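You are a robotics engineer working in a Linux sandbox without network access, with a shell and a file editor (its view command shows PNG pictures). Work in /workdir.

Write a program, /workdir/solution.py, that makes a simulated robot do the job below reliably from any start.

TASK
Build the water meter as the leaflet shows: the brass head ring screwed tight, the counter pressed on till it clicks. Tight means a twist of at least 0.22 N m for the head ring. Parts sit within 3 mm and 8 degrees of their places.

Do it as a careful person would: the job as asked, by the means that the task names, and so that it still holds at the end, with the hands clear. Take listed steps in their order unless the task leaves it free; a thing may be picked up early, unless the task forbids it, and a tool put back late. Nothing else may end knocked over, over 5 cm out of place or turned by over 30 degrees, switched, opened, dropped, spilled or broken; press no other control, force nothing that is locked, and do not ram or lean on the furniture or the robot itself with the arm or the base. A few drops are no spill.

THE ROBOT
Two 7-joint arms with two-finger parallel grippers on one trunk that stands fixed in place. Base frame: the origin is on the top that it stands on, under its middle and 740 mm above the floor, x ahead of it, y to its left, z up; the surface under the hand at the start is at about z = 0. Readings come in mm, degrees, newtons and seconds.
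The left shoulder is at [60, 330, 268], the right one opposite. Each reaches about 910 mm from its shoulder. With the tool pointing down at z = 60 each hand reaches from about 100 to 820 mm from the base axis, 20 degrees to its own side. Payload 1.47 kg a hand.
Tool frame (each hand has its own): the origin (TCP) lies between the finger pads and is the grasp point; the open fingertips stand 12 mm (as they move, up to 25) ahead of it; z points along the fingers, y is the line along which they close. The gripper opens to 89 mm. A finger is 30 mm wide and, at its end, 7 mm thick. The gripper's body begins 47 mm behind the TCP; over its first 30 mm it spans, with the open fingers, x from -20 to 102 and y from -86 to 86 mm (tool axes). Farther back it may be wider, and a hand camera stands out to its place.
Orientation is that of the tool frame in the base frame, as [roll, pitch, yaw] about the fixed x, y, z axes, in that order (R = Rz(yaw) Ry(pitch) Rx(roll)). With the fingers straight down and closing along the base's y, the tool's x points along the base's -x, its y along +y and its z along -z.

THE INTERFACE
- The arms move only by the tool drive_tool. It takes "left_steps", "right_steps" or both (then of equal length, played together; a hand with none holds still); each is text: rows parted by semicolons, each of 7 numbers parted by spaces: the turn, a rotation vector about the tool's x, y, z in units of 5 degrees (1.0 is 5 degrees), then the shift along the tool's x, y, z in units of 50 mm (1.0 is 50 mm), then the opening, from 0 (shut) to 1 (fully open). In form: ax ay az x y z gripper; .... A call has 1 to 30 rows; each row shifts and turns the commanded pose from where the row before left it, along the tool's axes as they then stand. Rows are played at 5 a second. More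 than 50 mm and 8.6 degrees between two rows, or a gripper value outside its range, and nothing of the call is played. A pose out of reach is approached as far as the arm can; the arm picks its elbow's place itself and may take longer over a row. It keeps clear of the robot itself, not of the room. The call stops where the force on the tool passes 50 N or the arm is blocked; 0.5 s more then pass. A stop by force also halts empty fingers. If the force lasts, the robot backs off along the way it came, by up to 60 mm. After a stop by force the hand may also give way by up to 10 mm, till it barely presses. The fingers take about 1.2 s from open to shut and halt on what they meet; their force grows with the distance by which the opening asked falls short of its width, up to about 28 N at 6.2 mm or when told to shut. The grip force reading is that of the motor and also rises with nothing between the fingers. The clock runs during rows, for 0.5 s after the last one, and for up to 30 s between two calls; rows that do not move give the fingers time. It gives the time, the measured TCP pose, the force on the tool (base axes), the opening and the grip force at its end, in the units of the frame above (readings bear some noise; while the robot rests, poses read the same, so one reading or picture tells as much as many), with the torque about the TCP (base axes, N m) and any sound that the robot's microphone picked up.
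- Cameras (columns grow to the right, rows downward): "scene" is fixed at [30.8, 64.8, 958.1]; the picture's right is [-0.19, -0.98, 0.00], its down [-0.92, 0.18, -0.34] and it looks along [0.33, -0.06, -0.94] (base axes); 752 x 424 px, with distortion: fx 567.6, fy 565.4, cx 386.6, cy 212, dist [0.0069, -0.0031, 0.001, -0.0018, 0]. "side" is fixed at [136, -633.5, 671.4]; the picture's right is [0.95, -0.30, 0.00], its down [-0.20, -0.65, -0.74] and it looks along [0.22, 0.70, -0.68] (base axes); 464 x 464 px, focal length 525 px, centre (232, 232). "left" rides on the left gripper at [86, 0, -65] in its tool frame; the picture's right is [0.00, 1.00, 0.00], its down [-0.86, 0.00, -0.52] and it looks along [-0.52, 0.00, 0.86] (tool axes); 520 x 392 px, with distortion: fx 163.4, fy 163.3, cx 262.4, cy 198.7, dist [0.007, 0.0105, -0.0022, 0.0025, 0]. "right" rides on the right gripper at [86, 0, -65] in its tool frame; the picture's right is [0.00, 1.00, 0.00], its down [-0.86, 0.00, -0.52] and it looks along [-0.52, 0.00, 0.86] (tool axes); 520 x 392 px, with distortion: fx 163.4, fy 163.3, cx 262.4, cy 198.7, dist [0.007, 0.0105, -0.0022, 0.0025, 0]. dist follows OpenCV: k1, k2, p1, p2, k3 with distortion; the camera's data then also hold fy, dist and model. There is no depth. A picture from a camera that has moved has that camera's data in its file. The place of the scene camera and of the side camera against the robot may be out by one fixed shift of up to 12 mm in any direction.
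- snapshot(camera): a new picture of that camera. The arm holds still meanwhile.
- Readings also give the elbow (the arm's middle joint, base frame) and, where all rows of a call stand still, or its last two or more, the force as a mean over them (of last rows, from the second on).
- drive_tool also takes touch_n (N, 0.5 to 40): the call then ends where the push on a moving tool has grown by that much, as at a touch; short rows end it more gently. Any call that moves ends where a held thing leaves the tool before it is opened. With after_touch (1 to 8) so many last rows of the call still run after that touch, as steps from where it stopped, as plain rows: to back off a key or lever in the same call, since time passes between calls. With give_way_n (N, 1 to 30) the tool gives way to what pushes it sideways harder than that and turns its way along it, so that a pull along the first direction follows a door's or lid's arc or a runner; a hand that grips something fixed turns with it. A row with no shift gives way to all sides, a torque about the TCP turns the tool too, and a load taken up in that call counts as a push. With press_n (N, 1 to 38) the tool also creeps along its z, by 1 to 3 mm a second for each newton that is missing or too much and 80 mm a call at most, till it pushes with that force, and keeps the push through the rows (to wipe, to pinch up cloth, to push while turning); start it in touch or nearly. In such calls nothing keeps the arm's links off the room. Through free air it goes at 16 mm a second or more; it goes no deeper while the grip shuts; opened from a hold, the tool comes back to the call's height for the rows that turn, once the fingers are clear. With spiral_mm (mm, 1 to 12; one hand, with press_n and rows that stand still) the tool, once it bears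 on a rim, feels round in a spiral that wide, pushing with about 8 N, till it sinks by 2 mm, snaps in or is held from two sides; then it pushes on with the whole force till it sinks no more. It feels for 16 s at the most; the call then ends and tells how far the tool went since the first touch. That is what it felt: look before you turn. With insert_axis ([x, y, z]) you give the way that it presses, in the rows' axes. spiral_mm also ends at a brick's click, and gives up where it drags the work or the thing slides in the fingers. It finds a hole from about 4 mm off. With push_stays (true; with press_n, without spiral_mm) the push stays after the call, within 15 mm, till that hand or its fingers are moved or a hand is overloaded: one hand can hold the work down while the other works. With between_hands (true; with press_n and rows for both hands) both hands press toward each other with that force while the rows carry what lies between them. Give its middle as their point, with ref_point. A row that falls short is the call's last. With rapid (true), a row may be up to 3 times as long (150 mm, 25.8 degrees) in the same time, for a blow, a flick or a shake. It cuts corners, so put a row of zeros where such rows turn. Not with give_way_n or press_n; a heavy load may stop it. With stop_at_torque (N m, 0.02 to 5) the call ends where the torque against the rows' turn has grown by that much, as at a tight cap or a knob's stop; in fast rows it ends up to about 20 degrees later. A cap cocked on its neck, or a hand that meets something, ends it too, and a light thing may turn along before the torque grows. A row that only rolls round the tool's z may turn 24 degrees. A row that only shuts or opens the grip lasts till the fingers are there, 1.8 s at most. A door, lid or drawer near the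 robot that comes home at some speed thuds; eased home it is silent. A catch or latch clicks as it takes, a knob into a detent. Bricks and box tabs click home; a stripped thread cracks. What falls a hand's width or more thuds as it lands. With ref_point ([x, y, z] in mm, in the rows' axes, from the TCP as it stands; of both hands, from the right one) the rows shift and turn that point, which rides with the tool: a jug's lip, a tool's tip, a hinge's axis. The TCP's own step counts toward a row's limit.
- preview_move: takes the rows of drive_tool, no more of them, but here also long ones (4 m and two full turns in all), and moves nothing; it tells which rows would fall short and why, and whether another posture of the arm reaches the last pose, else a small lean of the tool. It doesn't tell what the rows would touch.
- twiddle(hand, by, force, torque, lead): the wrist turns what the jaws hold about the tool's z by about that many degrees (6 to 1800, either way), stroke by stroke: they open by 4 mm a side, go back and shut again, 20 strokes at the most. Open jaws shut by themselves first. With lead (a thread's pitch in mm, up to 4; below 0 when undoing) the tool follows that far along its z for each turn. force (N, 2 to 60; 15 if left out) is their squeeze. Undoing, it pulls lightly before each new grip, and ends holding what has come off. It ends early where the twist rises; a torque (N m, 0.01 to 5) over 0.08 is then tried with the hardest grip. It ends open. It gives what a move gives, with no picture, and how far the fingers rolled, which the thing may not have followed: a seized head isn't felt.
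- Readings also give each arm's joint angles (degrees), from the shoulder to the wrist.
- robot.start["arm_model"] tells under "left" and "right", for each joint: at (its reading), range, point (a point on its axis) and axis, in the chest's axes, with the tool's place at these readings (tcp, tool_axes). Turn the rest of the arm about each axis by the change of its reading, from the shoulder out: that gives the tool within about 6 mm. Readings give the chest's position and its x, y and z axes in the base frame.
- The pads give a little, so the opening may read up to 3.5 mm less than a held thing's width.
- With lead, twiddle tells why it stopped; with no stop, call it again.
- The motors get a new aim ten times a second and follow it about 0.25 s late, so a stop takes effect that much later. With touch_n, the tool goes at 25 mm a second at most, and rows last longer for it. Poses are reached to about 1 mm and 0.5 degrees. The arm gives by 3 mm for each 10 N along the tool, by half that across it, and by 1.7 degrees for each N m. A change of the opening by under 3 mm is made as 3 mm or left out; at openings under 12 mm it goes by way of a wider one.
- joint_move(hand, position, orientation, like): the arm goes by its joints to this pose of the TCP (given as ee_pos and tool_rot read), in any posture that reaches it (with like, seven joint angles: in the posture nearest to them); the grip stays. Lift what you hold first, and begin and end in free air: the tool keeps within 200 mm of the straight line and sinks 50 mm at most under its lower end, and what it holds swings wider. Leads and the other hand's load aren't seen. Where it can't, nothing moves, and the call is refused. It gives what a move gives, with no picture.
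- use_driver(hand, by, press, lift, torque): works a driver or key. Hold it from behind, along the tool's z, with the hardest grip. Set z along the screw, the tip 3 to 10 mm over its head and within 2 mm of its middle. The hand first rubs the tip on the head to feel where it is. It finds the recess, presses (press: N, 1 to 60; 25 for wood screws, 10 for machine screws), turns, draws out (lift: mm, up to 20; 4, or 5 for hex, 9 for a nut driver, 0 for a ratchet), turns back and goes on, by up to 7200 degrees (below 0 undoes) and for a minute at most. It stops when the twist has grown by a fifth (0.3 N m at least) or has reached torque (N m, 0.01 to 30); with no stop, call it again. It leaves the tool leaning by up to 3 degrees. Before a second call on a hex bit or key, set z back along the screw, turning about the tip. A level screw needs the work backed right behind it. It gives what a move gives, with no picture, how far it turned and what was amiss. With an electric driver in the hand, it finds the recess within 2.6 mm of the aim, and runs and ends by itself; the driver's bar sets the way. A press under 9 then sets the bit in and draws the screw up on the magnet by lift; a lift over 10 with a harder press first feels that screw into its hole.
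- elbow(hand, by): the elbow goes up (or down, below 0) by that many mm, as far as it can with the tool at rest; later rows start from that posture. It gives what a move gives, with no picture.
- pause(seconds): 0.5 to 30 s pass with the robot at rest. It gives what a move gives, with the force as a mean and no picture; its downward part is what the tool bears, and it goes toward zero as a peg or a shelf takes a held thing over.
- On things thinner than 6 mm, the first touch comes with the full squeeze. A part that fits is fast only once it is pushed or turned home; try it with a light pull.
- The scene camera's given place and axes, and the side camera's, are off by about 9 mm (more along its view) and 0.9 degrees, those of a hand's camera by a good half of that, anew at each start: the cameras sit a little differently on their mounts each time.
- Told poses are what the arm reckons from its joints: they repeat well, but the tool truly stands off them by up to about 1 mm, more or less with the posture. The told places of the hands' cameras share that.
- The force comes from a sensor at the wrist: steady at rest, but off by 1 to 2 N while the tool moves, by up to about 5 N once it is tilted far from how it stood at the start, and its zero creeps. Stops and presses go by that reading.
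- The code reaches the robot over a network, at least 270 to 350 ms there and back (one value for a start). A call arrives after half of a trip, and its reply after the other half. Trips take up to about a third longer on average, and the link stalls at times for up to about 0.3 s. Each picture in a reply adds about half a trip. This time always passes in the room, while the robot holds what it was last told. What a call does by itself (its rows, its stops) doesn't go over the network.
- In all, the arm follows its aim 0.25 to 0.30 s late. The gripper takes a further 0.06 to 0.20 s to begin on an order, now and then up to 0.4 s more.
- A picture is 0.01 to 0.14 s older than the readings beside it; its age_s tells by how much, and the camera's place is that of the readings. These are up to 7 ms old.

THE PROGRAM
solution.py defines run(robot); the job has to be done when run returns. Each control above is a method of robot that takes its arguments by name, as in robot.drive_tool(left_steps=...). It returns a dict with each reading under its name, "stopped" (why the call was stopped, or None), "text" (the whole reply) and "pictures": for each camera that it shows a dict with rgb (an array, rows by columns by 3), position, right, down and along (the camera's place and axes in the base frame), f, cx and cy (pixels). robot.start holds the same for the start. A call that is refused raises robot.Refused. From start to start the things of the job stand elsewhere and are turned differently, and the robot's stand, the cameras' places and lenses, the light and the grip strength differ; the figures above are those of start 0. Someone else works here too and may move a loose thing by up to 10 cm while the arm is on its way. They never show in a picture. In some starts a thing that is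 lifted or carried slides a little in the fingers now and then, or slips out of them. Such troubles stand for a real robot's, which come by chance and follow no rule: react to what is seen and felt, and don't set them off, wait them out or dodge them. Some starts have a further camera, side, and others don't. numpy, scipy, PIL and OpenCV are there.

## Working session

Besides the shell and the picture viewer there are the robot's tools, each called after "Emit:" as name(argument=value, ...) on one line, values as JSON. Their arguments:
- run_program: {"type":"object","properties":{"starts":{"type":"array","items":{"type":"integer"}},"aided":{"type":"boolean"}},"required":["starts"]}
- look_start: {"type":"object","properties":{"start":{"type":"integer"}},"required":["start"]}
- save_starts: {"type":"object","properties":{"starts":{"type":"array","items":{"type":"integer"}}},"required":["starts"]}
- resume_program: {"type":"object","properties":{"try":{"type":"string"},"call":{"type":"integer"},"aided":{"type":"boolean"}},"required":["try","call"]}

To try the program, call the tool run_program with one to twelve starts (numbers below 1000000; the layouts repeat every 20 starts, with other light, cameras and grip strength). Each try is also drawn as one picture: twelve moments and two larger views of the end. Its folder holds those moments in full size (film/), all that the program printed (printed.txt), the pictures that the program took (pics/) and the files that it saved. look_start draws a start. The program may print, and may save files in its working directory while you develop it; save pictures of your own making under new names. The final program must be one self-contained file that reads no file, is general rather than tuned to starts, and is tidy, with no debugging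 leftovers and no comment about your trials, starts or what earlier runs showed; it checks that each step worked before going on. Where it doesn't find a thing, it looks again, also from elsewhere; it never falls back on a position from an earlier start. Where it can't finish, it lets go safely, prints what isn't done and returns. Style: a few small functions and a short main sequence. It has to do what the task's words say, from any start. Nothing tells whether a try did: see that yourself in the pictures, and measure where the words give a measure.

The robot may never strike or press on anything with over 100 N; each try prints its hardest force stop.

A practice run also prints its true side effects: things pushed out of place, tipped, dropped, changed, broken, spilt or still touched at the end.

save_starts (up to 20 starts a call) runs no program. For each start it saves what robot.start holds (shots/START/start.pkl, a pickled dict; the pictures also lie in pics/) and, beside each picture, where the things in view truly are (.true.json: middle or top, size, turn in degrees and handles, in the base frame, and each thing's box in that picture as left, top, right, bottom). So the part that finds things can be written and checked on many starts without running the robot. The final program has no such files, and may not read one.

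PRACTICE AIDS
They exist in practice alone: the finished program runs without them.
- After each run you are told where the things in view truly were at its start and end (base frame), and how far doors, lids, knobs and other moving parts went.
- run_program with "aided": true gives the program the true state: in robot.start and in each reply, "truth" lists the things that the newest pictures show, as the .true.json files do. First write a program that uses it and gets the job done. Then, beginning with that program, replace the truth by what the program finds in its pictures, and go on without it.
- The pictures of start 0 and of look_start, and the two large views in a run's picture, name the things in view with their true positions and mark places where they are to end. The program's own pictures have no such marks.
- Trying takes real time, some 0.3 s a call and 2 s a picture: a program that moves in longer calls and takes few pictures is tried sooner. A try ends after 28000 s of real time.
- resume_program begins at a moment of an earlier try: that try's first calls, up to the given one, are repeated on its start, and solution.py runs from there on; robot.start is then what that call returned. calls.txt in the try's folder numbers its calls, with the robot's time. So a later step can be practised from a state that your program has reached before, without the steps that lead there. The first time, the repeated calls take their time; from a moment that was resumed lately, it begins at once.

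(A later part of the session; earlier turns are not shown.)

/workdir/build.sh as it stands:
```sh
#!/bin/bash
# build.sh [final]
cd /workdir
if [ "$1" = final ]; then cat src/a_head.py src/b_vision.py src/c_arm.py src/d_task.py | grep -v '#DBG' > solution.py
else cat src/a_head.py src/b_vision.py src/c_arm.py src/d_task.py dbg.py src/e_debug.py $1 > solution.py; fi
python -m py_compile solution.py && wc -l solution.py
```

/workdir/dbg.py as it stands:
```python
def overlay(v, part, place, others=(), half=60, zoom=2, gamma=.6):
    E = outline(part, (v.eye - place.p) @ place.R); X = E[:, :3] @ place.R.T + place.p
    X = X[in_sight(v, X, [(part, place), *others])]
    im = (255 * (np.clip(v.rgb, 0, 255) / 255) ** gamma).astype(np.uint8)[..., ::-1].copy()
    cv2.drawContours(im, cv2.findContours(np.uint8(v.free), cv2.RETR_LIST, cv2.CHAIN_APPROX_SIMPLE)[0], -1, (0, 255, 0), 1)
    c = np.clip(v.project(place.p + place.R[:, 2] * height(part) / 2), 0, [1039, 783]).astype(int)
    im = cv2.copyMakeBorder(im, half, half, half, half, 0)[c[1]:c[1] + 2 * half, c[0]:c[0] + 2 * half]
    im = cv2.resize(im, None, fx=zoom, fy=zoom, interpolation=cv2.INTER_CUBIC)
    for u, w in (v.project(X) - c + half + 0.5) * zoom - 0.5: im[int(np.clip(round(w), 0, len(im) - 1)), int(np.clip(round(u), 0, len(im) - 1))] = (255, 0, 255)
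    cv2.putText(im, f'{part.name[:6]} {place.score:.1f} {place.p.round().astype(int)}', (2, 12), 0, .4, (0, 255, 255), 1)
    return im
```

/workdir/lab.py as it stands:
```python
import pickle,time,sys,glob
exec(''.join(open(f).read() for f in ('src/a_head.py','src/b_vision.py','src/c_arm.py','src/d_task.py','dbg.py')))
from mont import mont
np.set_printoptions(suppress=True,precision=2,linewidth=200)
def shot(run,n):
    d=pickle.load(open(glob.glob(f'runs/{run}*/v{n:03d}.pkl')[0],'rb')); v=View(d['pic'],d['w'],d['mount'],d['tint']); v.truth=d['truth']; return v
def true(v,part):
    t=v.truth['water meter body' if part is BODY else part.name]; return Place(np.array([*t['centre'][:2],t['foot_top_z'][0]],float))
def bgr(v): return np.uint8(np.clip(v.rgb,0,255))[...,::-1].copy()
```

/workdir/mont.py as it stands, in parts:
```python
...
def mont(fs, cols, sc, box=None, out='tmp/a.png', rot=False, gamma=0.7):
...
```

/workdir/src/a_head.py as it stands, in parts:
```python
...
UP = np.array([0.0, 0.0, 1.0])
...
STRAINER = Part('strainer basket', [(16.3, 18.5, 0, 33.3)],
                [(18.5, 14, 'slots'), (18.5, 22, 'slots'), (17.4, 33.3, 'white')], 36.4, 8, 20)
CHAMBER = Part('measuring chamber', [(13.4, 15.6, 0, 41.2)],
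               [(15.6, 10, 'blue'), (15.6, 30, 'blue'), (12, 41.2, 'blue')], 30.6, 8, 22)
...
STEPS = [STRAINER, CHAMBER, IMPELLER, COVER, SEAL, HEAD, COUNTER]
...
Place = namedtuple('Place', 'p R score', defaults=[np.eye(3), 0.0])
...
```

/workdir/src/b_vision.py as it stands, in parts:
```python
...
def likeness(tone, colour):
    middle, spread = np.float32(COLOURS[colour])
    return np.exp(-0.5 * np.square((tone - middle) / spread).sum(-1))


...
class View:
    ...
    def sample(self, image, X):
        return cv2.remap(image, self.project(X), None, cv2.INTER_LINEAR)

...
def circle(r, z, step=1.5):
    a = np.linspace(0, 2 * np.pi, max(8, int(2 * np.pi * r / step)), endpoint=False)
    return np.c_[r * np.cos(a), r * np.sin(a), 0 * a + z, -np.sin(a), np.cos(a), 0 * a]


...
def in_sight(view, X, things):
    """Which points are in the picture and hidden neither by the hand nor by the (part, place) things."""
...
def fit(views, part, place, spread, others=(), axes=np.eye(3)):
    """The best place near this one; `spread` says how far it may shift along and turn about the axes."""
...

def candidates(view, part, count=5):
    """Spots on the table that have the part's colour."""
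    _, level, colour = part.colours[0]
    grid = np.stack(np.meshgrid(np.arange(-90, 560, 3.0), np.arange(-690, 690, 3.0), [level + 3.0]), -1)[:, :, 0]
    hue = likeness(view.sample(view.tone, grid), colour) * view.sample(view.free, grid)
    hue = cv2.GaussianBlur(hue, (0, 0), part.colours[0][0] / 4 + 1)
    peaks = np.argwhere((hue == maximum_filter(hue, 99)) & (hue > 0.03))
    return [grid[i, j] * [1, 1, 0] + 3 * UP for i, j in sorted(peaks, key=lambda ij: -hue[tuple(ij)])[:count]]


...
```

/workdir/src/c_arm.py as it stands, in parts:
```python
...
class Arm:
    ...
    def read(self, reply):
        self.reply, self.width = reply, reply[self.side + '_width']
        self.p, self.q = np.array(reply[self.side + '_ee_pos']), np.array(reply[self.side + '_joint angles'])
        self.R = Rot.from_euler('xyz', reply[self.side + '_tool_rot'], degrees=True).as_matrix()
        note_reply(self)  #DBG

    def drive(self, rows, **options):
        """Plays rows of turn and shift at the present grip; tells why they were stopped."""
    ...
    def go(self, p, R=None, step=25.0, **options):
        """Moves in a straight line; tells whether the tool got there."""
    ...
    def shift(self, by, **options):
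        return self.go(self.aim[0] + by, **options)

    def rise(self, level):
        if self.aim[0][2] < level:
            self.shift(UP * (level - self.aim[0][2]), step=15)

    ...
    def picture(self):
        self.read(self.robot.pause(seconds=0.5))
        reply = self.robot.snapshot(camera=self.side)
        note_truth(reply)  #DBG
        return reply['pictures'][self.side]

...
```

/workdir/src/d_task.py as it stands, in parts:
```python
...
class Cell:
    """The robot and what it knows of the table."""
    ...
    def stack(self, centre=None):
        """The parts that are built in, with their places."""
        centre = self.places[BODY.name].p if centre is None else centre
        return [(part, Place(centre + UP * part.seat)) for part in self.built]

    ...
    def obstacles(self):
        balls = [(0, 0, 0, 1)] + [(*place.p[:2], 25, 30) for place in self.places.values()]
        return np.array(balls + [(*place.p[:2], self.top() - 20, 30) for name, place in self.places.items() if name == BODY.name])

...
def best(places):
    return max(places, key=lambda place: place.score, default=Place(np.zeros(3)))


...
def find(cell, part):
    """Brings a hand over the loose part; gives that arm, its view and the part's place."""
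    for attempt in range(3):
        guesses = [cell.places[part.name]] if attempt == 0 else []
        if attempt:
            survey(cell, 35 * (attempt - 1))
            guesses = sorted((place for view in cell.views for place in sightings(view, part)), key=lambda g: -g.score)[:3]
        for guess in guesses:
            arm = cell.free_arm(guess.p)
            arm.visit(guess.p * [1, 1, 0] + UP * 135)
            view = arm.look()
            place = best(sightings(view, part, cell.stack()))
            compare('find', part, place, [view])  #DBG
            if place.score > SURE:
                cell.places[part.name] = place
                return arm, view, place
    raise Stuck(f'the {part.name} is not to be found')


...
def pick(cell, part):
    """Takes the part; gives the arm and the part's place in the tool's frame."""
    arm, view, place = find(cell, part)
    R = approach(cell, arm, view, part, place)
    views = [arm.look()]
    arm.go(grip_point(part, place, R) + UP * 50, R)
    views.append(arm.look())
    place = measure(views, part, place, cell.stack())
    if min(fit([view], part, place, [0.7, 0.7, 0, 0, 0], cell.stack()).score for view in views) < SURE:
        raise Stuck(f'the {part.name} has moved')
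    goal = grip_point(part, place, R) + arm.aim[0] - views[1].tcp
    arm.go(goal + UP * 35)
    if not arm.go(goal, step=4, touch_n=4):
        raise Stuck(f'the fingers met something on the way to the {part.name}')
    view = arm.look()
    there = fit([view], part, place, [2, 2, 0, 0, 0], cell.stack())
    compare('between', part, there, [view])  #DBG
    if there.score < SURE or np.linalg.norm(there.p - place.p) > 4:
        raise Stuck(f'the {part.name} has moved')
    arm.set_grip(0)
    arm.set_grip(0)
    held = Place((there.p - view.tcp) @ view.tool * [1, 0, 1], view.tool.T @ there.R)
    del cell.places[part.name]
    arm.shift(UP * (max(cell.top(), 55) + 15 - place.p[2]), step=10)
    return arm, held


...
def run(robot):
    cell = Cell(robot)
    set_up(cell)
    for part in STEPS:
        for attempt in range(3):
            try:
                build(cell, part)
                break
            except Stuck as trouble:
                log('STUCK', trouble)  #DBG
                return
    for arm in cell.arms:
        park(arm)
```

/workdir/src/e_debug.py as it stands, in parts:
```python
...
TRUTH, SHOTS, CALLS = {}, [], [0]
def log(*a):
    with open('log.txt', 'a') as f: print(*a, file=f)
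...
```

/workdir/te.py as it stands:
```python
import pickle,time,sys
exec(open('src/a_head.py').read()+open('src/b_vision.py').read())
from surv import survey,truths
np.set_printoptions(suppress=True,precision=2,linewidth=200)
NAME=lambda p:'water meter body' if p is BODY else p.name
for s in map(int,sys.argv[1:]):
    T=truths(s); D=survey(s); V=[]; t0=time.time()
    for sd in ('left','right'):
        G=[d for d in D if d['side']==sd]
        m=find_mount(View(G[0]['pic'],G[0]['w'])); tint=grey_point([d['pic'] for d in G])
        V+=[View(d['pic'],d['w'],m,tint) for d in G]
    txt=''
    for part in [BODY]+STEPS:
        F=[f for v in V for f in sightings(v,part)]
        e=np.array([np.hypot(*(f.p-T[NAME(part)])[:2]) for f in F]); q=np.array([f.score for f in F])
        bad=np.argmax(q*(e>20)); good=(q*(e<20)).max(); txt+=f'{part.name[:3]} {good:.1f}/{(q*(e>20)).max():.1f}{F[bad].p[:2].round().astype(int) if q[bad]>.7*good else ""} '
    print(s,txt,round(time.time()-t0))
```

View /workdir/tmp/a.png

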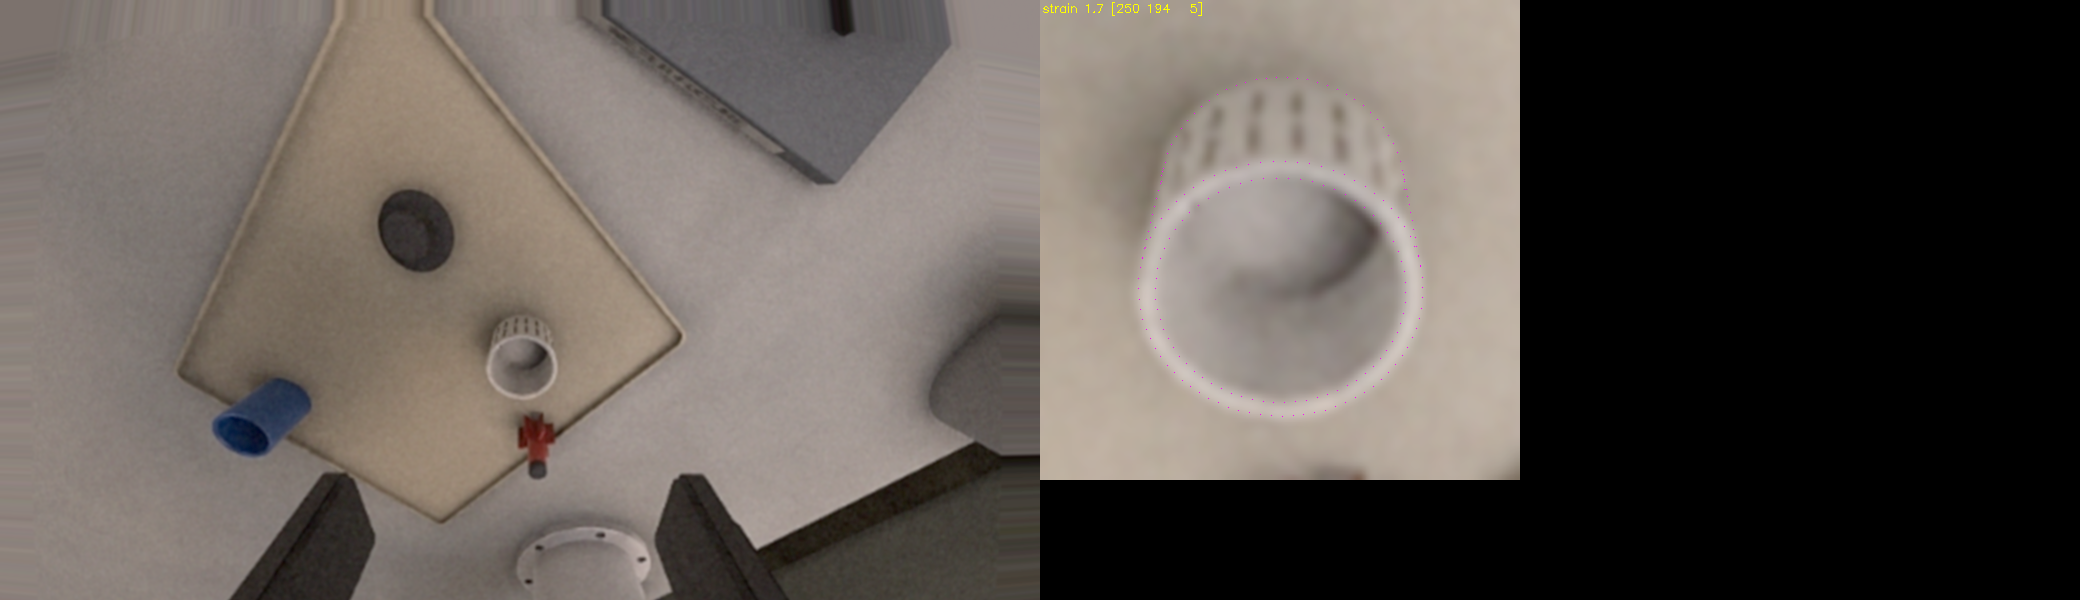

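```bash
cd /workdir && python - <<'E'
s=open('src/b_vision.py').read()
a=s.index("def candidates("); 
s=s[:a]+'''def candidates(view, part, count=6):
    """Spots on the table where the part's colours lie as they should."""
    grid = np.stack(np.meshgrid(np.arange(-90, 560, 2.5), np.arange(-690, 690, 2.5), [3.0]), -1)[:, :, 0]
    distance = np.hypot(*np.ogrid[-55:56:2.5, -55:56:2.5])
    total = 1
    for r, z, colour in part.colours:
        ring = np.exp(-0.5 * np.square((distance - r) / 2))
        hue = likeness(view.sample(view.tone, grid + UP * z), colour) * view.sample(view.free, grid + UP * z)
        total = total * np.maximum(cv2.filter2D(hue, -1, ring / ring.sum()), 0) ** (1 / len(part.colours))
    peaks = (total == maximum_filter(total, 11)) & (total > 0.1)
    return list(grid[peaks][np.argsort(-total[peaks])[:count]])


def sightings(view, part, others=(), hints=()):
    """Places where the part may stand in this picture."""
    found = []
    for spot in [*hints, *candidates(view, part)]:
        place = fit([view], part, Place(spot), [5, 5, 0, 0, 0], others)
        rims = np.vstack([circle(tube[1], z, 4) for tube in part.tubes for z in tube[2:]])[:, :3]
        found.append(place._replace(score=place.score * view.sample(view.free, rims[None] + place.p).mean() ** 2))
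    return found

'''
open('src/b_vision.py','w').write(s)
s=open('src/d_task.py').read()
s=s.replace("best(sightings(view, part, cell.stack()))","best(sightings(view, part, cell.stack(), [guess.p]))")
open('src/d_task.py','w').write(s)
exec(open('lab.py').read())
v=shot('028',1); print(candidates(v,STRAINER))
E
sed -i 's/if q\[bad\]>.7\*good else/if q[bad]>.7*good and e[bad]>20 else/' te.py
python te.py 0 1 2 3 4 5 6 7 8 9 > tmp/o1 & python te.py 10 11 12 13 14 15 16 17 18 19 >tmp/o2; wait; cat tmp/o1 tmp/o2; ./build.sh
```

```text
[array([247.5, 195. ,   3. ]), array([ 92.5, 272.5,   3. ]), array([110., 335.,   3.]), array([117.5, 315. ,   3. ]), array([105., 370.,   3.]), array([ -2.5, 320. ,   3. ])]
0 bod 1.5/0.5 str 1.7/0.6 mea 2.0/0.1 imp 1.6/0.3 cha 2.6/1.0 sea 1.5/0.1 hea 3.6/0.6 cou 2.5/0.3  20
1 bod 1.3/0.4 str 1.2/0.6 mea 1.6/0.1 imp 1.2/0.2 cha 2.4/0.8 sea 1.9/0.2 hea 3.2/0.6 cou 2.4/0.2  21
2 bod 1.5/0.4 str 1.7/0.5 mea 1.5/0.1 imp 1.1/0.2 cha 2.2/0.9 sea 1.8/0.2 hea 2.6/0.7 cou 2.5/0.2  21
3 bod 1.6/0.4 str 2.1/0.6 mea 1.8/0.1 imp 1.3/0.3 cha 2.3/1.0 sea 2.2/0.2 hea 3.3/0.9 cou 2.4/0.2  21
4 bod 1.5/0.4 str 2.4/0.8 mea 1.6/0.1 imp 1.0/0.2 cha 2.8/0.9 sea 1.2/0.1 hea 3.0/0.6 cou 2.5/0.6  22
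5 bod 1.5/0.4 str 1.6/0.9 mea 1.8/0.1 imp 2.0/0.3 cha 3.3/1.0 sea 2.3/0.1 hea 3.4/1.0 cou 2.7/0.3  22
6 bod 1.3/0.5 str 1.0/0.6 mea 1.5/0.1 imp 1.7/0.3 cha 2.5/0.9 sea 1.1/0.1 hea 3.1/0.8 cou 2.3/0.2  22
7 bod 1.4/0.4 str 1.5/0.7 mea 2.1/0.1 imp 1.3/0.3 cha 2.6/1.1 sea 2.2/0.1 hea 3.6/0.9 cou 2.4/0.2  21
8 bod 1.3/0.5 str 1.7/0.6 mea 2.0/0.1 imp 1.5/0.3 cha 2.4/1.1 sea 2.3/0.2 hea 3.4/0.7 cou 2.8/0.2  21
9 bod 1.4/0.5 str 1.4/0.7 mea 1.7/0.1 imp 1.5/0.3 cha 2.9/0.9 sea 0.7/0.1 hea 3.2/1.0 cou 2.4/0.5  21
10 bod 1.4/0.4 str 1.7/0.6 mea 1.8/0.1 imp 1.8/0.3 cha 2.6/1.1 sea 1.6/0.1 hea 2.7/0.7 cou 2.5/0.3  20
11 bod 1.4/0.4 str 1.9/0.7 mea 1.6/0.1 imp 1.5/0.3 cha 2.7/1.0 sea 2.0/0.1 hea 2.4/0.5 cou 2.5/0.2  20
12 bod 1.4/0.3 str 1.9/0.9 mea 1.5/0.1 imp 1.8/0.2 cha 2.5/1.0 sea 1.4/0.1 hea 2.8/0.7 cou 2.2/0.2  21
13 bod 1.4/0.4 str 2.0/0.6 mea 1.6/0.2 imp 1.5/0.3 cha 3.3/0.9 sea 1.3/0.1 hea 3.5/0.6 cou 2.4/0.2  20
14 bod 1.5/0.4 str 1.5/0.9 mea 1.6/0.1 imp 1.8/0.3 cha 2.7/0.7 sea 1.7/0.1 hea 2.7/1.0 cou 2.1/0.4  22
15 bod 1.5/0.5 str 1.5/1.0 mea 1.9/0.2 imp 2.1/0.3 cha 3.3/1.2 sea 1.5/0.1 hea 3.7/0.8 cou 2.8/0.2  21
16 bod 1.6/0.5 str 1.0/0.9[ 348 -385] mea 1.7/0.1 imp 1.7/0.2 cha 2.4/0.8 sea 2.0/0.1 hea 2.7/0.7 cou 2.5/0.2  22
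17 bod 1.4/0.4 str 2.3/0.6 mea 1.7/0.2 imp 1.4/0.3 cha 2.3/1.0 sea 2.5/0.1 hea 3.6/0.6 cou 2.0/0.2  20
18 bod 1.2/0.5 str 1.4/0.5 mea 1.9/0.1 imp 2.0/0.2 cha 3.1/1.0 sea 2.6/0.1 hea 3.7/0.7 cou 2.5/0.5  22
19 bod 1.5/0.4 str 2.1/0.6 mea 1.7/0.1 imp 1.9/0.3 cha 3.0/0.9 sea 1.4/0.1 hea 2.6/0.5 cou 2.5/0.2  21
808 solution.py
```

Emit:
run_program(starts=[11], aided=true)

```text
start 11: the program ran to its end; ended at 91 s after 47 calls; force stops 0; side effects: none; picture: runs/029_start11/film.png
truly, at the start (base frame, mm): water meter body middle [290.0, 9.0, 22.0], turned -165.0 degrees; strainer basket middle [250.0, 194.0, 22.0], turned 69.0 degrees; measuring chamber middle [345.0, 324.0, 26.0], turned -100.0 degrees; impeller middle [204.0, 234.0, 29.0], turned -10.0 degrees; chamber cover middle [329.0, 180.0, 18.0], turned -94.0 degrees; sealing ring middle [240.0, -321.0, 9.0], turned -76.0 degrees; head ring middle [385.0, -365.0, 22.0], turned 18.0 degrees; counter middle [363.0, -234.0, 17.0], turned -63.0 degrees; water meter leaflet middle [579.0, 24.0, 133.0], turned -90.0 degrees; meter insert tray middle [293.0, 238.0, 6.0], turned -94.0 degrees; meter head tray middle [302.0, -296.0, 6.0], turned -78.0 degrees
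truly, at the end (base frame, mm): water meter body middle [290.0, 9.0, 22.0], turned -165.0 degrees; strainer basket middle [277.0, 239.0, 22.0], turned 61.0 degrees; measuring chamber middle [345.0, 324.0, 26.0], turned -100.0 degrees; impeller middle [204.0, 234.0, 29.0], turned -10.0 degrees; chamber cover middle [329.0, 180.0, 18.0], turned -94.0 degrees; sealing ring middle [240.0, -321.0, 9.0], turned -76.0 degrees; head ring middle [385.0, -365.0, 22.0], turned 18.0 degrees; counter middle [363.0, -234.0, 17.0], turned -63.0 degrees; meter insert tray middle [293.0, 238.0, 6.0], turned -94.0 degrees; meter head tray middle [302.0, -296.0, 6.0], turned -78.0 degrees; water meter leaflet middle [579.0, 24.0, 133.0], turned -90.0 degrees
```

```bash
cd /workdir && grep -v survey runs/029_start11/log.txt; tail -5 runs/029_start11/printed.txt
```

```text
mount left [ 2.92  0.96 10.75 -0.35 -0.01 -0.17] [ 0.1  -0.06]
mount right [-0.55 -6.96  8.8   0.07 -0.25 -0.24] [ 0.04 -0.02]
v001 find    strainer   q 1.52 p [249.2 194.7   3. ] tilt 0.0 err [-0.8  0.7 -2.4] true tilt 0
approach left lean 0 clutter 0.09903392 0.4852048 price -301.44911193847656 [-0.  0. -1.] room [101.87]
v003 level   strainer   q 1.39 p [250.1 194.2   5.3] tilt 0.0 err [ 0.1  0.2 -0.1] true tilt 0
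v003 tilted  strainer   q 1.39 p [249.9 194.5   5.2] tilt 0.5 err [-0.   0.4 -0.2] true tilt 0
v004 between strainer   q 0.11 p [261.6 195.4   5.3] tilt 0.0 err [-15.4 -43.6  -0.1] true tilt 0
STUCK the strainer basket has moved
```

```bash
cd /workdir && python - <<'E'
s=open('src/d_task.py').read()
s=s.replace("""                log('STUCK', trouble)  #DBG
                return
""","""                log('STUCK', trouble)  #DBG
                for arm in cell.arms:
                    arm.rise(130)
        else:
            return
""")
s=s.replace("    del cell.places[part.name]\n","")
s=s.replace("""        balls = [(0, 0, 0, 1)] + [(*place.p[:2], 25, 30) for place in self.places.values()]
""","""        balls = [(0, 0, 0, 1)] + [(*self.places[part.name].p[:2], 25, 30) for part in STEPS[len(self.built):] if part.name in self.places]
""")
open('src/d_task.py','w').write(s)
E
./build.sh
```

```text
810 solution.py
```

Emit:
run_program(starts=[11,2], aided=true)

```text
start 11: the program ran to its end; ended at 435 s after 295 calls; force stops 0; side effects: none; picture: runs/030_start11/film.png
truly, at the start (base frame, mm): water meter body middle [290.0, 9.0, 22.0], turned -165.0 degrees; strainer basket middle [250.0, 194.0, 22.0], turned 69.0 degrees; measuring chamber middle [345.0, 324.0, 26.0], turned -100.0 degrees; impeller middle [204.0, 234.0, 29.0], turned -10.0 degrees; chamber cover middle [329.0, 180.0, 18.0], turned -94.0 degrees; sealing ring middle [240.0, -321.0, 9.0], turned -76.0 degrees; head ring middle [385.0, -365.0, 22.0], turned 18.0 degrees; counter middle [363.0, -234.0, 17.0], turned -63.0 degrees; water meter leaflet middle [579.0, 24.0, 133.0], turned -90.0 degrees; meter insert tray middle [293.0, 238.0, 6.0], turned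 -94.0 degrees; meter head tray middle [302.0, -296.0, 6.0], turned -78.0 degrees
truly, at the end (base frame, mm): water meter body middle [290.0, 9.0, 22.0], turned -165.0 degrees; strainer basket middle [289.0, 12.0, 53.0], turned 51.0 degrees; measuring chamber middle [345.0, 324.0, 26.0], turned -100.0 degrees; impeller middle [204.0, 234.0, 29.0], turned -10.0 degrees; chamber cover middle [329.0, 180.0, 18.0], turned -94.0 degrees; sealing ring middle [240.0, -321.0, 9.0], turned -76.0 degrees; head ring middle [385.0, -365.0, 22.0], turned 18.0 degrees; counter middle [363.0, -234.0, 17.0], turned -63.0 degrees; meter insert tray middle [293.0, 238.0, 6.0], turned -94.0 degrees; meter head tray middle [302.0, -296.0, 6.0], turned -78.0 degrees; water meter leaflet middle [579.0, 24.0, 133.0], turned -90.0 degrees

start 2: the program ran to its end; ended at 391 s after 261 calls; force stops 0; side effects: none; picture: runs/030_start2/film.png
truly, at the start (base frame, mm): water meter body middle [267.0, -64.0, 22.0], turned 94.0 degrees; strainer basket middle [271.0, 210.0, 22.0], turned 70.0 degrees; measuring chamber middle [317.0, 77.0, 26.0], turned -71.0 degrees; impeller middle [91.0, 98.0, 24.0], turned 140.0 degrees; chamber cover middle [409.0, 134.0, 18.0], turned -121.0 degrees; sealing ring middle [271.0, -258.0, 9.0], turned -96.0 degrees; head ring middle [382.0, -360.0, 22.0], turned -116.0 degrees; counter middle [343.0, -245.0, 17.0], turned -22.0 degrees; water meter leaflet middle [578.0, 21.0, 133.0], turned -85.0 degrees; meter insert tray middle [320.0, 170.0, 6.0], turned -90.0 degrees; meter head tray middle [313.0, -318.0, 6.0], turned -96.0 degrees
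truly, at the end (base frame, mm): water meter body middle [267.0, -64.0, 22.0], turned 94.0 degrees; strainer basket middle [266.0, -61.0, 53.0], turned 33.0 degrees; measuring chamber middle [317.0, 77.0, 26.0], turned -71.0 degrees; impeller middle [91.0, 98.0, 24.0], turned 140.0 degrees; chamber cover middle [409.0, 134.0, 18.0], turned -121.0 degrees; sealing ring middle [271.0, -258.0, 9.0], turned -96.0 degrees; head ring middle [382.0, -360.0, 22.0], turned -116.0 degrees; counter middle [343.0, -245.0, 17.0], turned -22.0 degrees; meter insert tray middle [320.0, 170.0, 6.0], turned -90.0 degrees; water meter leaflet middle [578.0, 21.0, 133.0], turned -85.0 degrees; meter head tray middle [313.0, -318.0, 6.0], turned -96.0 degrees
```

```bash
cd /workdir && grep -v survey runs/030_start11/log.txt | cut -c1-170; tail -5 runs/030_start*/printed.txt
```

```text
mount left [ 2.91  0.92 10.73 -0.39  0.01 -0.18] [ 0.1  -0.06]
mount right [-0.53 -6.94  8.79  0.09 -0.27 -0.24] [ 0.04 -0.02]
v001 find    strainer   q 1.59 p [249.3 194.5   3. ] tilt 0.0 err [-0.7  0.5 -2.4] true tilt 0
approach left lean 0 clutter 0.1074531 0.50324345 price -288.8203430175781 [-0.  0. -1.] room [102.15]
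v003 level   strainer   q 1.41 p [249.7 194.2   4.9] tilt 0.0 err [-0.3  0.2 -0.5] true tilt 0
v003 tilted  strainer   q 1.42 p [249.5 194.6   4.7] tilt 0.7 err [-0.4  0.4 -0.7] true tilt 0
v004 between strainer   q 1.08 p [249.6 194.4   4.9] tilt 0.0 err [-0.4  0.4 -0.5] true tilt 0
v005 same    strainer   q 0.88 p [250.2 193.7  69.7] tilt 0.0 err [0.2 0.7 0.3] true tilt 0
v005 slid    strainer   q 1.00 p [248.7 194.7  68.3] tilt 0.7 err [-1.   1.6 -1. ] true tilt 0
v006 same    strainer   q 0.90 p [263.2  39.2  59. ] tilt 0.0 err [ 0.2  1.2 -0.4] true tilt 0
v006 slid    strainer   q 1.05 p [262.6  40.1  59.1] tilt 1.4 err [-0.1  1.6 -0.2] true tilt 0
v006 stack   body       q 1.44 p [290.7   9.8   0. ] tilt 0.0 err [0.7 0.8 0. ] true tilt 0
v007 same    strainer   q 0.90 p [290.8   9.9  49.6] tilt 1.3 err [0.1 1.5 0.2] true tilt 0
v007 slid    strainer   q 0.91 p [290.7  10.5  48.9] tilt 1.2 err [-0.1  2.  -0.4] true tilt 0
   * 105.0 left [290.7   9.2  92.5] w 36.4 F [-0.5, -0.2, 0.7] {'stopped': "stopped in row 5 (left hand): the force on the tool changed by as much as was asked; the comma
inserted strainer basket foot 42.7 seat 20
v008 seated  strainer   q 0.46 p [291.2  10.4  36.1] tilt 0.0 err [ 2.2 -1.6 -0.3] true tilt 18
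v009 find    measuring  q 0.61 p [342.1 323.9   3. ] tilt 0.0 err [-2.9 -0.1 -2.4] true tilt 0
mount left [ 3.17  0.74 10.59 -0.5  -0.13 -0.15] [ 0.1  -0.06]
mount right [-0.43 -6.95  8.73  0.09 -0.31 -0.23] [ 0.04 -0.01]
v010 find    measuring  q 0.75 p [343.7 325.2   3. ] tilt 0.0 err [-1.3  1.2 -2.4] true tilt 0
v011 find    measuring  q 0.66 p [343.8 325.3   3. ] tilt 0.0 err [-1.2  1.3 -2.4] true tilt 0
v012 find    measuring  q 0.87 p [343.8 325.3   3. ] tilt 0.0 err [-1.2  1.3 -2.4] true tilt 0
mount left [ 2.74  0.81 10.56 -0.44  0.07 -0.22] [ 0.1  -0.06]
mount right [-0.56 -6.87  8.76  0.16 -0.25 -0.24] [ 0.04 -0.01]
v013 find    measuring  q 0.66 p [342.6 322.4   3. ] tilt 0.0 err [-2.4 -1.6 -2.4] true tilt 0
v014 find    measuring  q 0.64 p [344.7 322.9   3. ] tilt 0.0 err [-0.3 -1.1 -2.4] true tilt 0
v015 find    measuring  q 0.62 p [343.2 324.5   3. ] tilt 0.0 err [-1.8  0.5 -2.4] true tilt 0
STUCK the measuring chamber is not to be found
v016 find    measuring  q 0.64 p [343.8 321.9   3. ] tilt 0.0 err [-1.2 -2.1 -2.4] true tilt 0
mount left [ 3.01  0.99 10.51 -0.33 -0.07 -0.21] [ 0.1  -0.06]
mount right [-0.56 -6.98  8.79  0.07 -0.27 -0.24] [ 0.04 -0.02]
v017 find    measuring  q 0.62 p [342.3 323.7   3. ] tilt 0.0 err [-2.7 -0.3 -2.4] true tilt 0
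v018 find    measuring  q 0.70 p [343.7 324.7   3. ] tilt 0.0 err [-1.3  0.7 -2.4] true tilt 0
v019 find    measuring  q 0.64 p [341.7 324.6   3. ] tilt 0.0 err [-3.3  0.6 -2.4] true tilt 0
mount left [ 2.78  0.88 10.52 -0.36  0.04 -0.22] [ 0.1  -0.06]
mount right [-0.53 -6.95  8.76  0.08 -0.33 -0.23] [ 0.04 -0.01]
v020 find    measuring  q 0.65 p [343.3 324.8   3. ] tilt 0.0 err [-1.7  0.8 -2.4] true tilt 0
v021 find    measuring  q 0.66 p [344.5 324.1   3. ] tilt 0.0 err [-0.5  0.1 -2.4] true tilt 0
v022 find    measuring  q 0.61 p [342.1 323.4   3. ] tilt 0.0 err [-2.9 -0.6 -2.4] true tilt 0
STUCK the measuring chamber is not to be found
v023 find    measuring  q 0.67 p [342.7 322.3   3. ] tilt 0.0 err [-2.3 -1.7 -2.4] true tilt 0
mount left [ 2.9   0.85 10.56 -0.4  -0.   -0.22] [ 0.1  -0.06]
mount right [-0.58 -6.88  8.73  0.12 -0.25 -0.25] [ 0.04 -0.01]
v024 find    measuring  q 0.67 p [343.6 324.5   3. ] tilt 0.0 err [-1.4  0.5 -2.4] true tilt 0
v025 find    measuring  q 0.63 p [341.7 324.5   3. ] tilt 0.0 err [-3.3  0.5 -2.4] true tilt 0
v026 find    measuring  q 0.76 p [343.6 324.5   3. ] tilt 0.0 err [-1.4  0.5 -2.4] true tilt 0
mount left [ 2.8   0.95 10.55 -0.33  0.03 -0.23] [ 0.1  -0.06]
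mount right [-0.44 -6.85  8.77  0.14 -0.31 -0.23] [ 0.04 -0.01]
v027 find    measuring  q 0.62 p [343.9 322.1   3. ] tilt 0.0 err [-1.1 -1.9 -2.4] true tilt 0
v028 find    measuring  q 0.63 p [342.3 322.8   3. ] tilt 0.0 err [-2.7 -1.2 -2.4] true tilt 0
v029 find    measuring  q 0.61 p [343.1 322.8   3. ] tilt 0.0 err [-1.9 -1.2 -2.4] true tilt 0
STUCK the measuring chamber is not to be foundtail: option used in invalid context -- 5
```

```bash
cd /workdir && python - <<'E'
exec(open('lab.py').read())
ims=[]
v=shot('030_start11',12); f=fit([v],CHAMBER,true(v,CHAMBER),[2,2,0,0,0]); print(f.p,f.score); ims.append(overlay(v,CHAMBER,f,zoom=4))
for r,z,c in CHAMBER.colours:
    X=circle(r,z,4)[:,:3]+f.p; X=X[in_sight(v,X,[(CHAMBER,f)])]; t=v.sample(v.tone,X[None])[0]; print(t.mean(0),t.std(0),likeness(t,c).mean())
for n in (4,6):
    v=shot('030_start11',n); f=fit([v],STRAINER,true(v,STRAINER),[2,2,0,0,0]); print(f.p,f.score); ims.append(overlay(v,STRAINER,f,zoom=3,half=80))
    for r,z,c in STRAINER.colours:
        X=circle(r,z,4)[:,:3]+f.p; X=X[in_sight(v,X,[(STRAINER,f)])]; t=v.sample(v.tone,X[None])[0]; print(t.mean(0),t.std(0),likeness(t,c).mean())
ims.append(cv2.resize(bgr(v)[200:680,280:760],None,fx=1,fy=1))
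mont(ims,4,1,gamma=1)
E
grep -v survey runs/030_start2/log.txt | cut -c1-170 | head -20
```

```text
[344.06 325.21   5.  ] 0.7831386468997461
[-0.67 -0.11  0.26 -2.91] [0.27 0.08 0.12 0.18] 0.3235453
[-0.61 -0.16  0.3  -2.62] [0.27 0.09 0.11 0.44] 0.38200343
[-1.77 -0.71  0.86 -1.56] [0.56 0.17 0.13 0.45] 0.4655898
[249.69 194.31   5.  ] 1.0934909068626177
[-0.19  0.04 -0.1  -1.82] [0.16 0.02 0.03 0.35] 0.5709321
[-0.18  0.05 -0.09 -1.79] [0.16 0.03 0.03 0.44] 0.5123433
[ 0.13  0.02 -0.02 -2.02] [0.27 0.02 0.02 0.6 ] 0.65066534
[263.24  38.98  59.  ] 0.9159156188971977
[-0.24  0.02 -0.04 -1.82] [0.19 0.02 0.03 0.35] 0.679975
[-0.29  0.02 -0.04 -1.69] [0.21 0.02 0.03 0.34] 0.609551
[-0.07  0.01 -0.03 -2.1 ] [0.19 0.01 0.02 0.43] 0.46407184
mount left [ 3.86  6.39 -0.66 -0.01 -0.02 -0.33] [-0.01  0.08]
mount right [-2.95  2.41 11.32 -0.05 -0.14  0.19] [0.   0.06]
v001 find    strainer   q 1.53 p [270.2 210.5   3. ] tilt 0.0 err [-0.8  0.5 -2.4] true tilt 0
approach left lean 0 clutter 0.15828784 0.6453086 price -212.5682373046875 [-0.  0. -1.] room [93.47]
v003 level   strainer   q 1.49 p [270.6 210.1   4.9] tilt 0.0 err [-0.4  0.1 -0.5] true tilt 0
v003 tilted  strainer   q 1.48 p [270.2 210.9   4.1] tilt 1.0 err [-0.7  0.6 -1.2] true tilt 0
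v004 between strainer   q 1.29 p [270.4 209.9   4.9] tilt 0.0 err [-0.6 -0.1 -0.5] true tilt 0
v005 same    strainer   q 1.10 p [270.6 210.5  69.9] tilt 0.3 err [-0.4 -0.5 -0.4] true tilt 0
v005 slid    strainer   q 1.38 p [268.9 211.4  67.6] tilt 0.7 err [-1.9  0.4 -2.7] true tilt 0
v006 same    strainer   q 0.87 p [247.3 -33.8  59.4] tilt 0.9 err [-0.8  1.2 -2. ] true tilt 1
v006 slid    strainer   q 0.97 p [248.1 -35.   61.7] tilt 1.0 err [ 0.1 -0.1  0.3] true tilt 1
v006 stack   body       q 1.53 p [267.7 -64.    0. ] tilt 0.0 err [0.7 0.  0. ] true tilt 0
v007 same    strainer   q 0.73 p [268.1 -62.6  48.6] tilt 1.0 err [-1.   2.4 -2.7] true tilt 1
v007 slid    strainer   q 0.96 p [269.  -64.1  51.4] tilt 1.1 err [0.  0.7 0. ] true tilt 1
   * 105.9 left [267.9 -64.2  91.8] w 36.7 F [-0.2, 0.2, 0.6] {'stopped': "stopped in row 7 (left hand): the force on the tool changed by as much as was asked; the comman
inserted strainer basket foot 40.7 seat 20
v008 seated  strainer   q 0.48 p [267.7 -62.9  38.6] tilt 0.0 err [ 1.7 -1.9  2.3] true tilt 18
v009 find    measuring  q 0.84 p [315.9  78.1   3. ] tilt 0.0 err [-1.1  1.1 -2.4] true tilt 0
mount left [ 4.05  5.99 -0.83 -0.22 -0.12 -0.33] [-0.01  0.08]
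mount right [-2.98  2.45 11.28 -0.03 -0.13  0.19] [0.   0.06]
```

View /workdir/tmp/a.png

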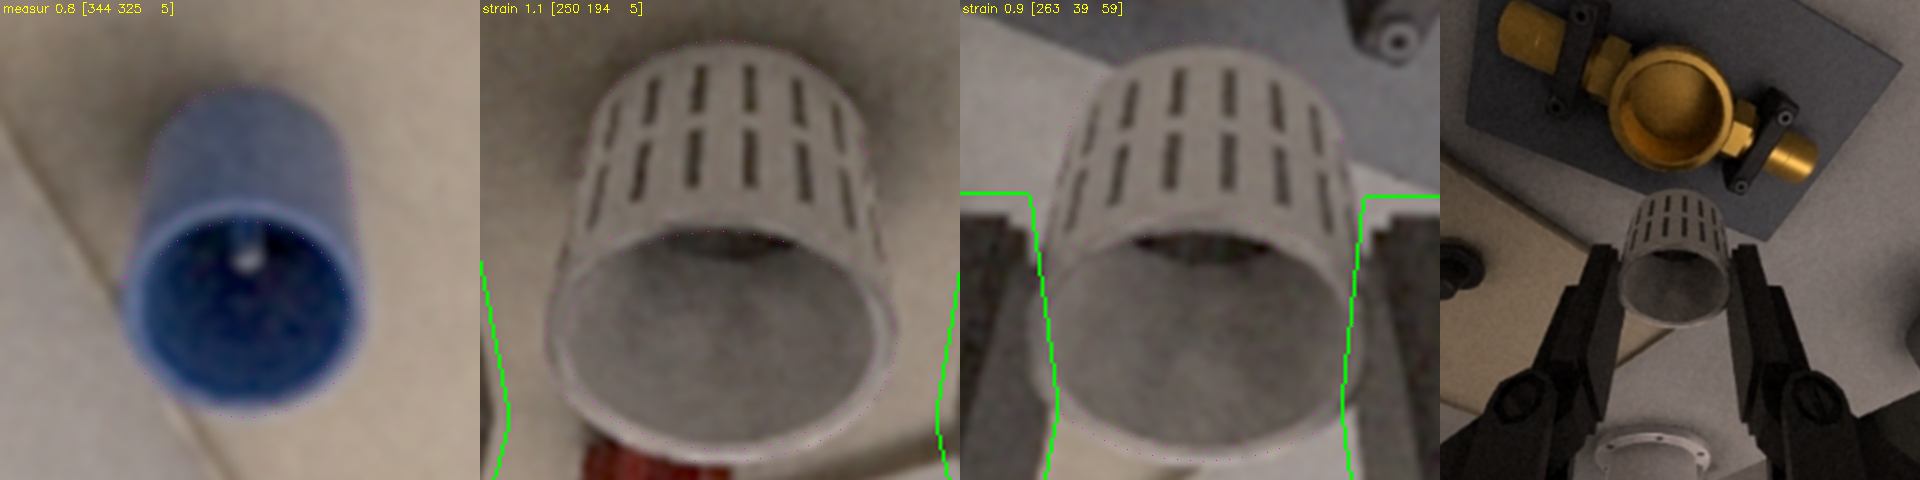

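```bash
cd /workdir && sed -n 50,64p runs/030_start11/calls.txt | tr '\n' ';'; grep -n "touch_n\|105.0" runs/030_start11/calls.txt | head -3
cat > x1.py <<'E'
def run(robot):
    cell = Cell(robot); A = cell.arms[0]; A.grip = 0
    p0 = A.p.copy(); log('start', p0, A.R[:, 0], A.width)
    def tr(tag):
        A.picture(); t = TRUTH[STRAINER.name]; log('   true', tag, t['centre'], t['tilt'], 'tcp', A.p.round(1))
    tr('0')
    X, Y = A.R[:, 0] * [1, 1, 0], A.R[:, 1] * [1, 1, 0]
    for name, ax in (('x', X), ('y', Y)):
        for d in (-3.5, -2.5, -1.5, -.5, .5, 1.5, 2.5):
            A.go(p0 + ax * d)
            A.go(p0 + ax * d - UP * 31, step=2, touch_n=3)
            log(name, d, 'down', (p0[2] - A.p[2]).round(1), A.reply['left_ft_force'])
            A.shift(UP * (p0[2] - A.p[2]), step=5)
    tr('1')
    for name, ax, d in (('x', X, 2), ('y', Y, 3), ('x', X, -4.5)):
        A.go(p0 + ax * d)
        A.go(p0 + ax * d - UP * 31, step=2, touch_n=3)
        log(name, d, 'down', (p0[2] - A.p[2]).round(1))
        A.drive([[0] * 6] * 3, press_n=6, spiral_mm=4)
        log('spiral', (A.p - p0) @ np.c_[X, Y, UP], A.reply['text'][-600:].replace('\n', ' | ')[-500:], list(A.reply)[-6:])
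        A.aim = A.p, A.R
        tr('s')
        A.shift(UP * (p0[2] - A.p[2]), step=5)
E
./build.sh x1.py
```

```text
50 93.2 s drive_tool;51 94.5 s pause;52 94.8 s snapshot;53 97.8 s joint_move;54 99.1 s pause;55 99.4 s snapshot;56 101.1 s drive_tool;57 102.4 s pause;58 102.7 s snapshot;59 105.0 s drive_tool;60 106.5 s drive_tool;61 107.7 s drive_tool;62 109.0 s pause;63 109.3 s snapshot;64 111.2 s drive_tool;59:59 105.0 s drive_tool
833 solution.py
```

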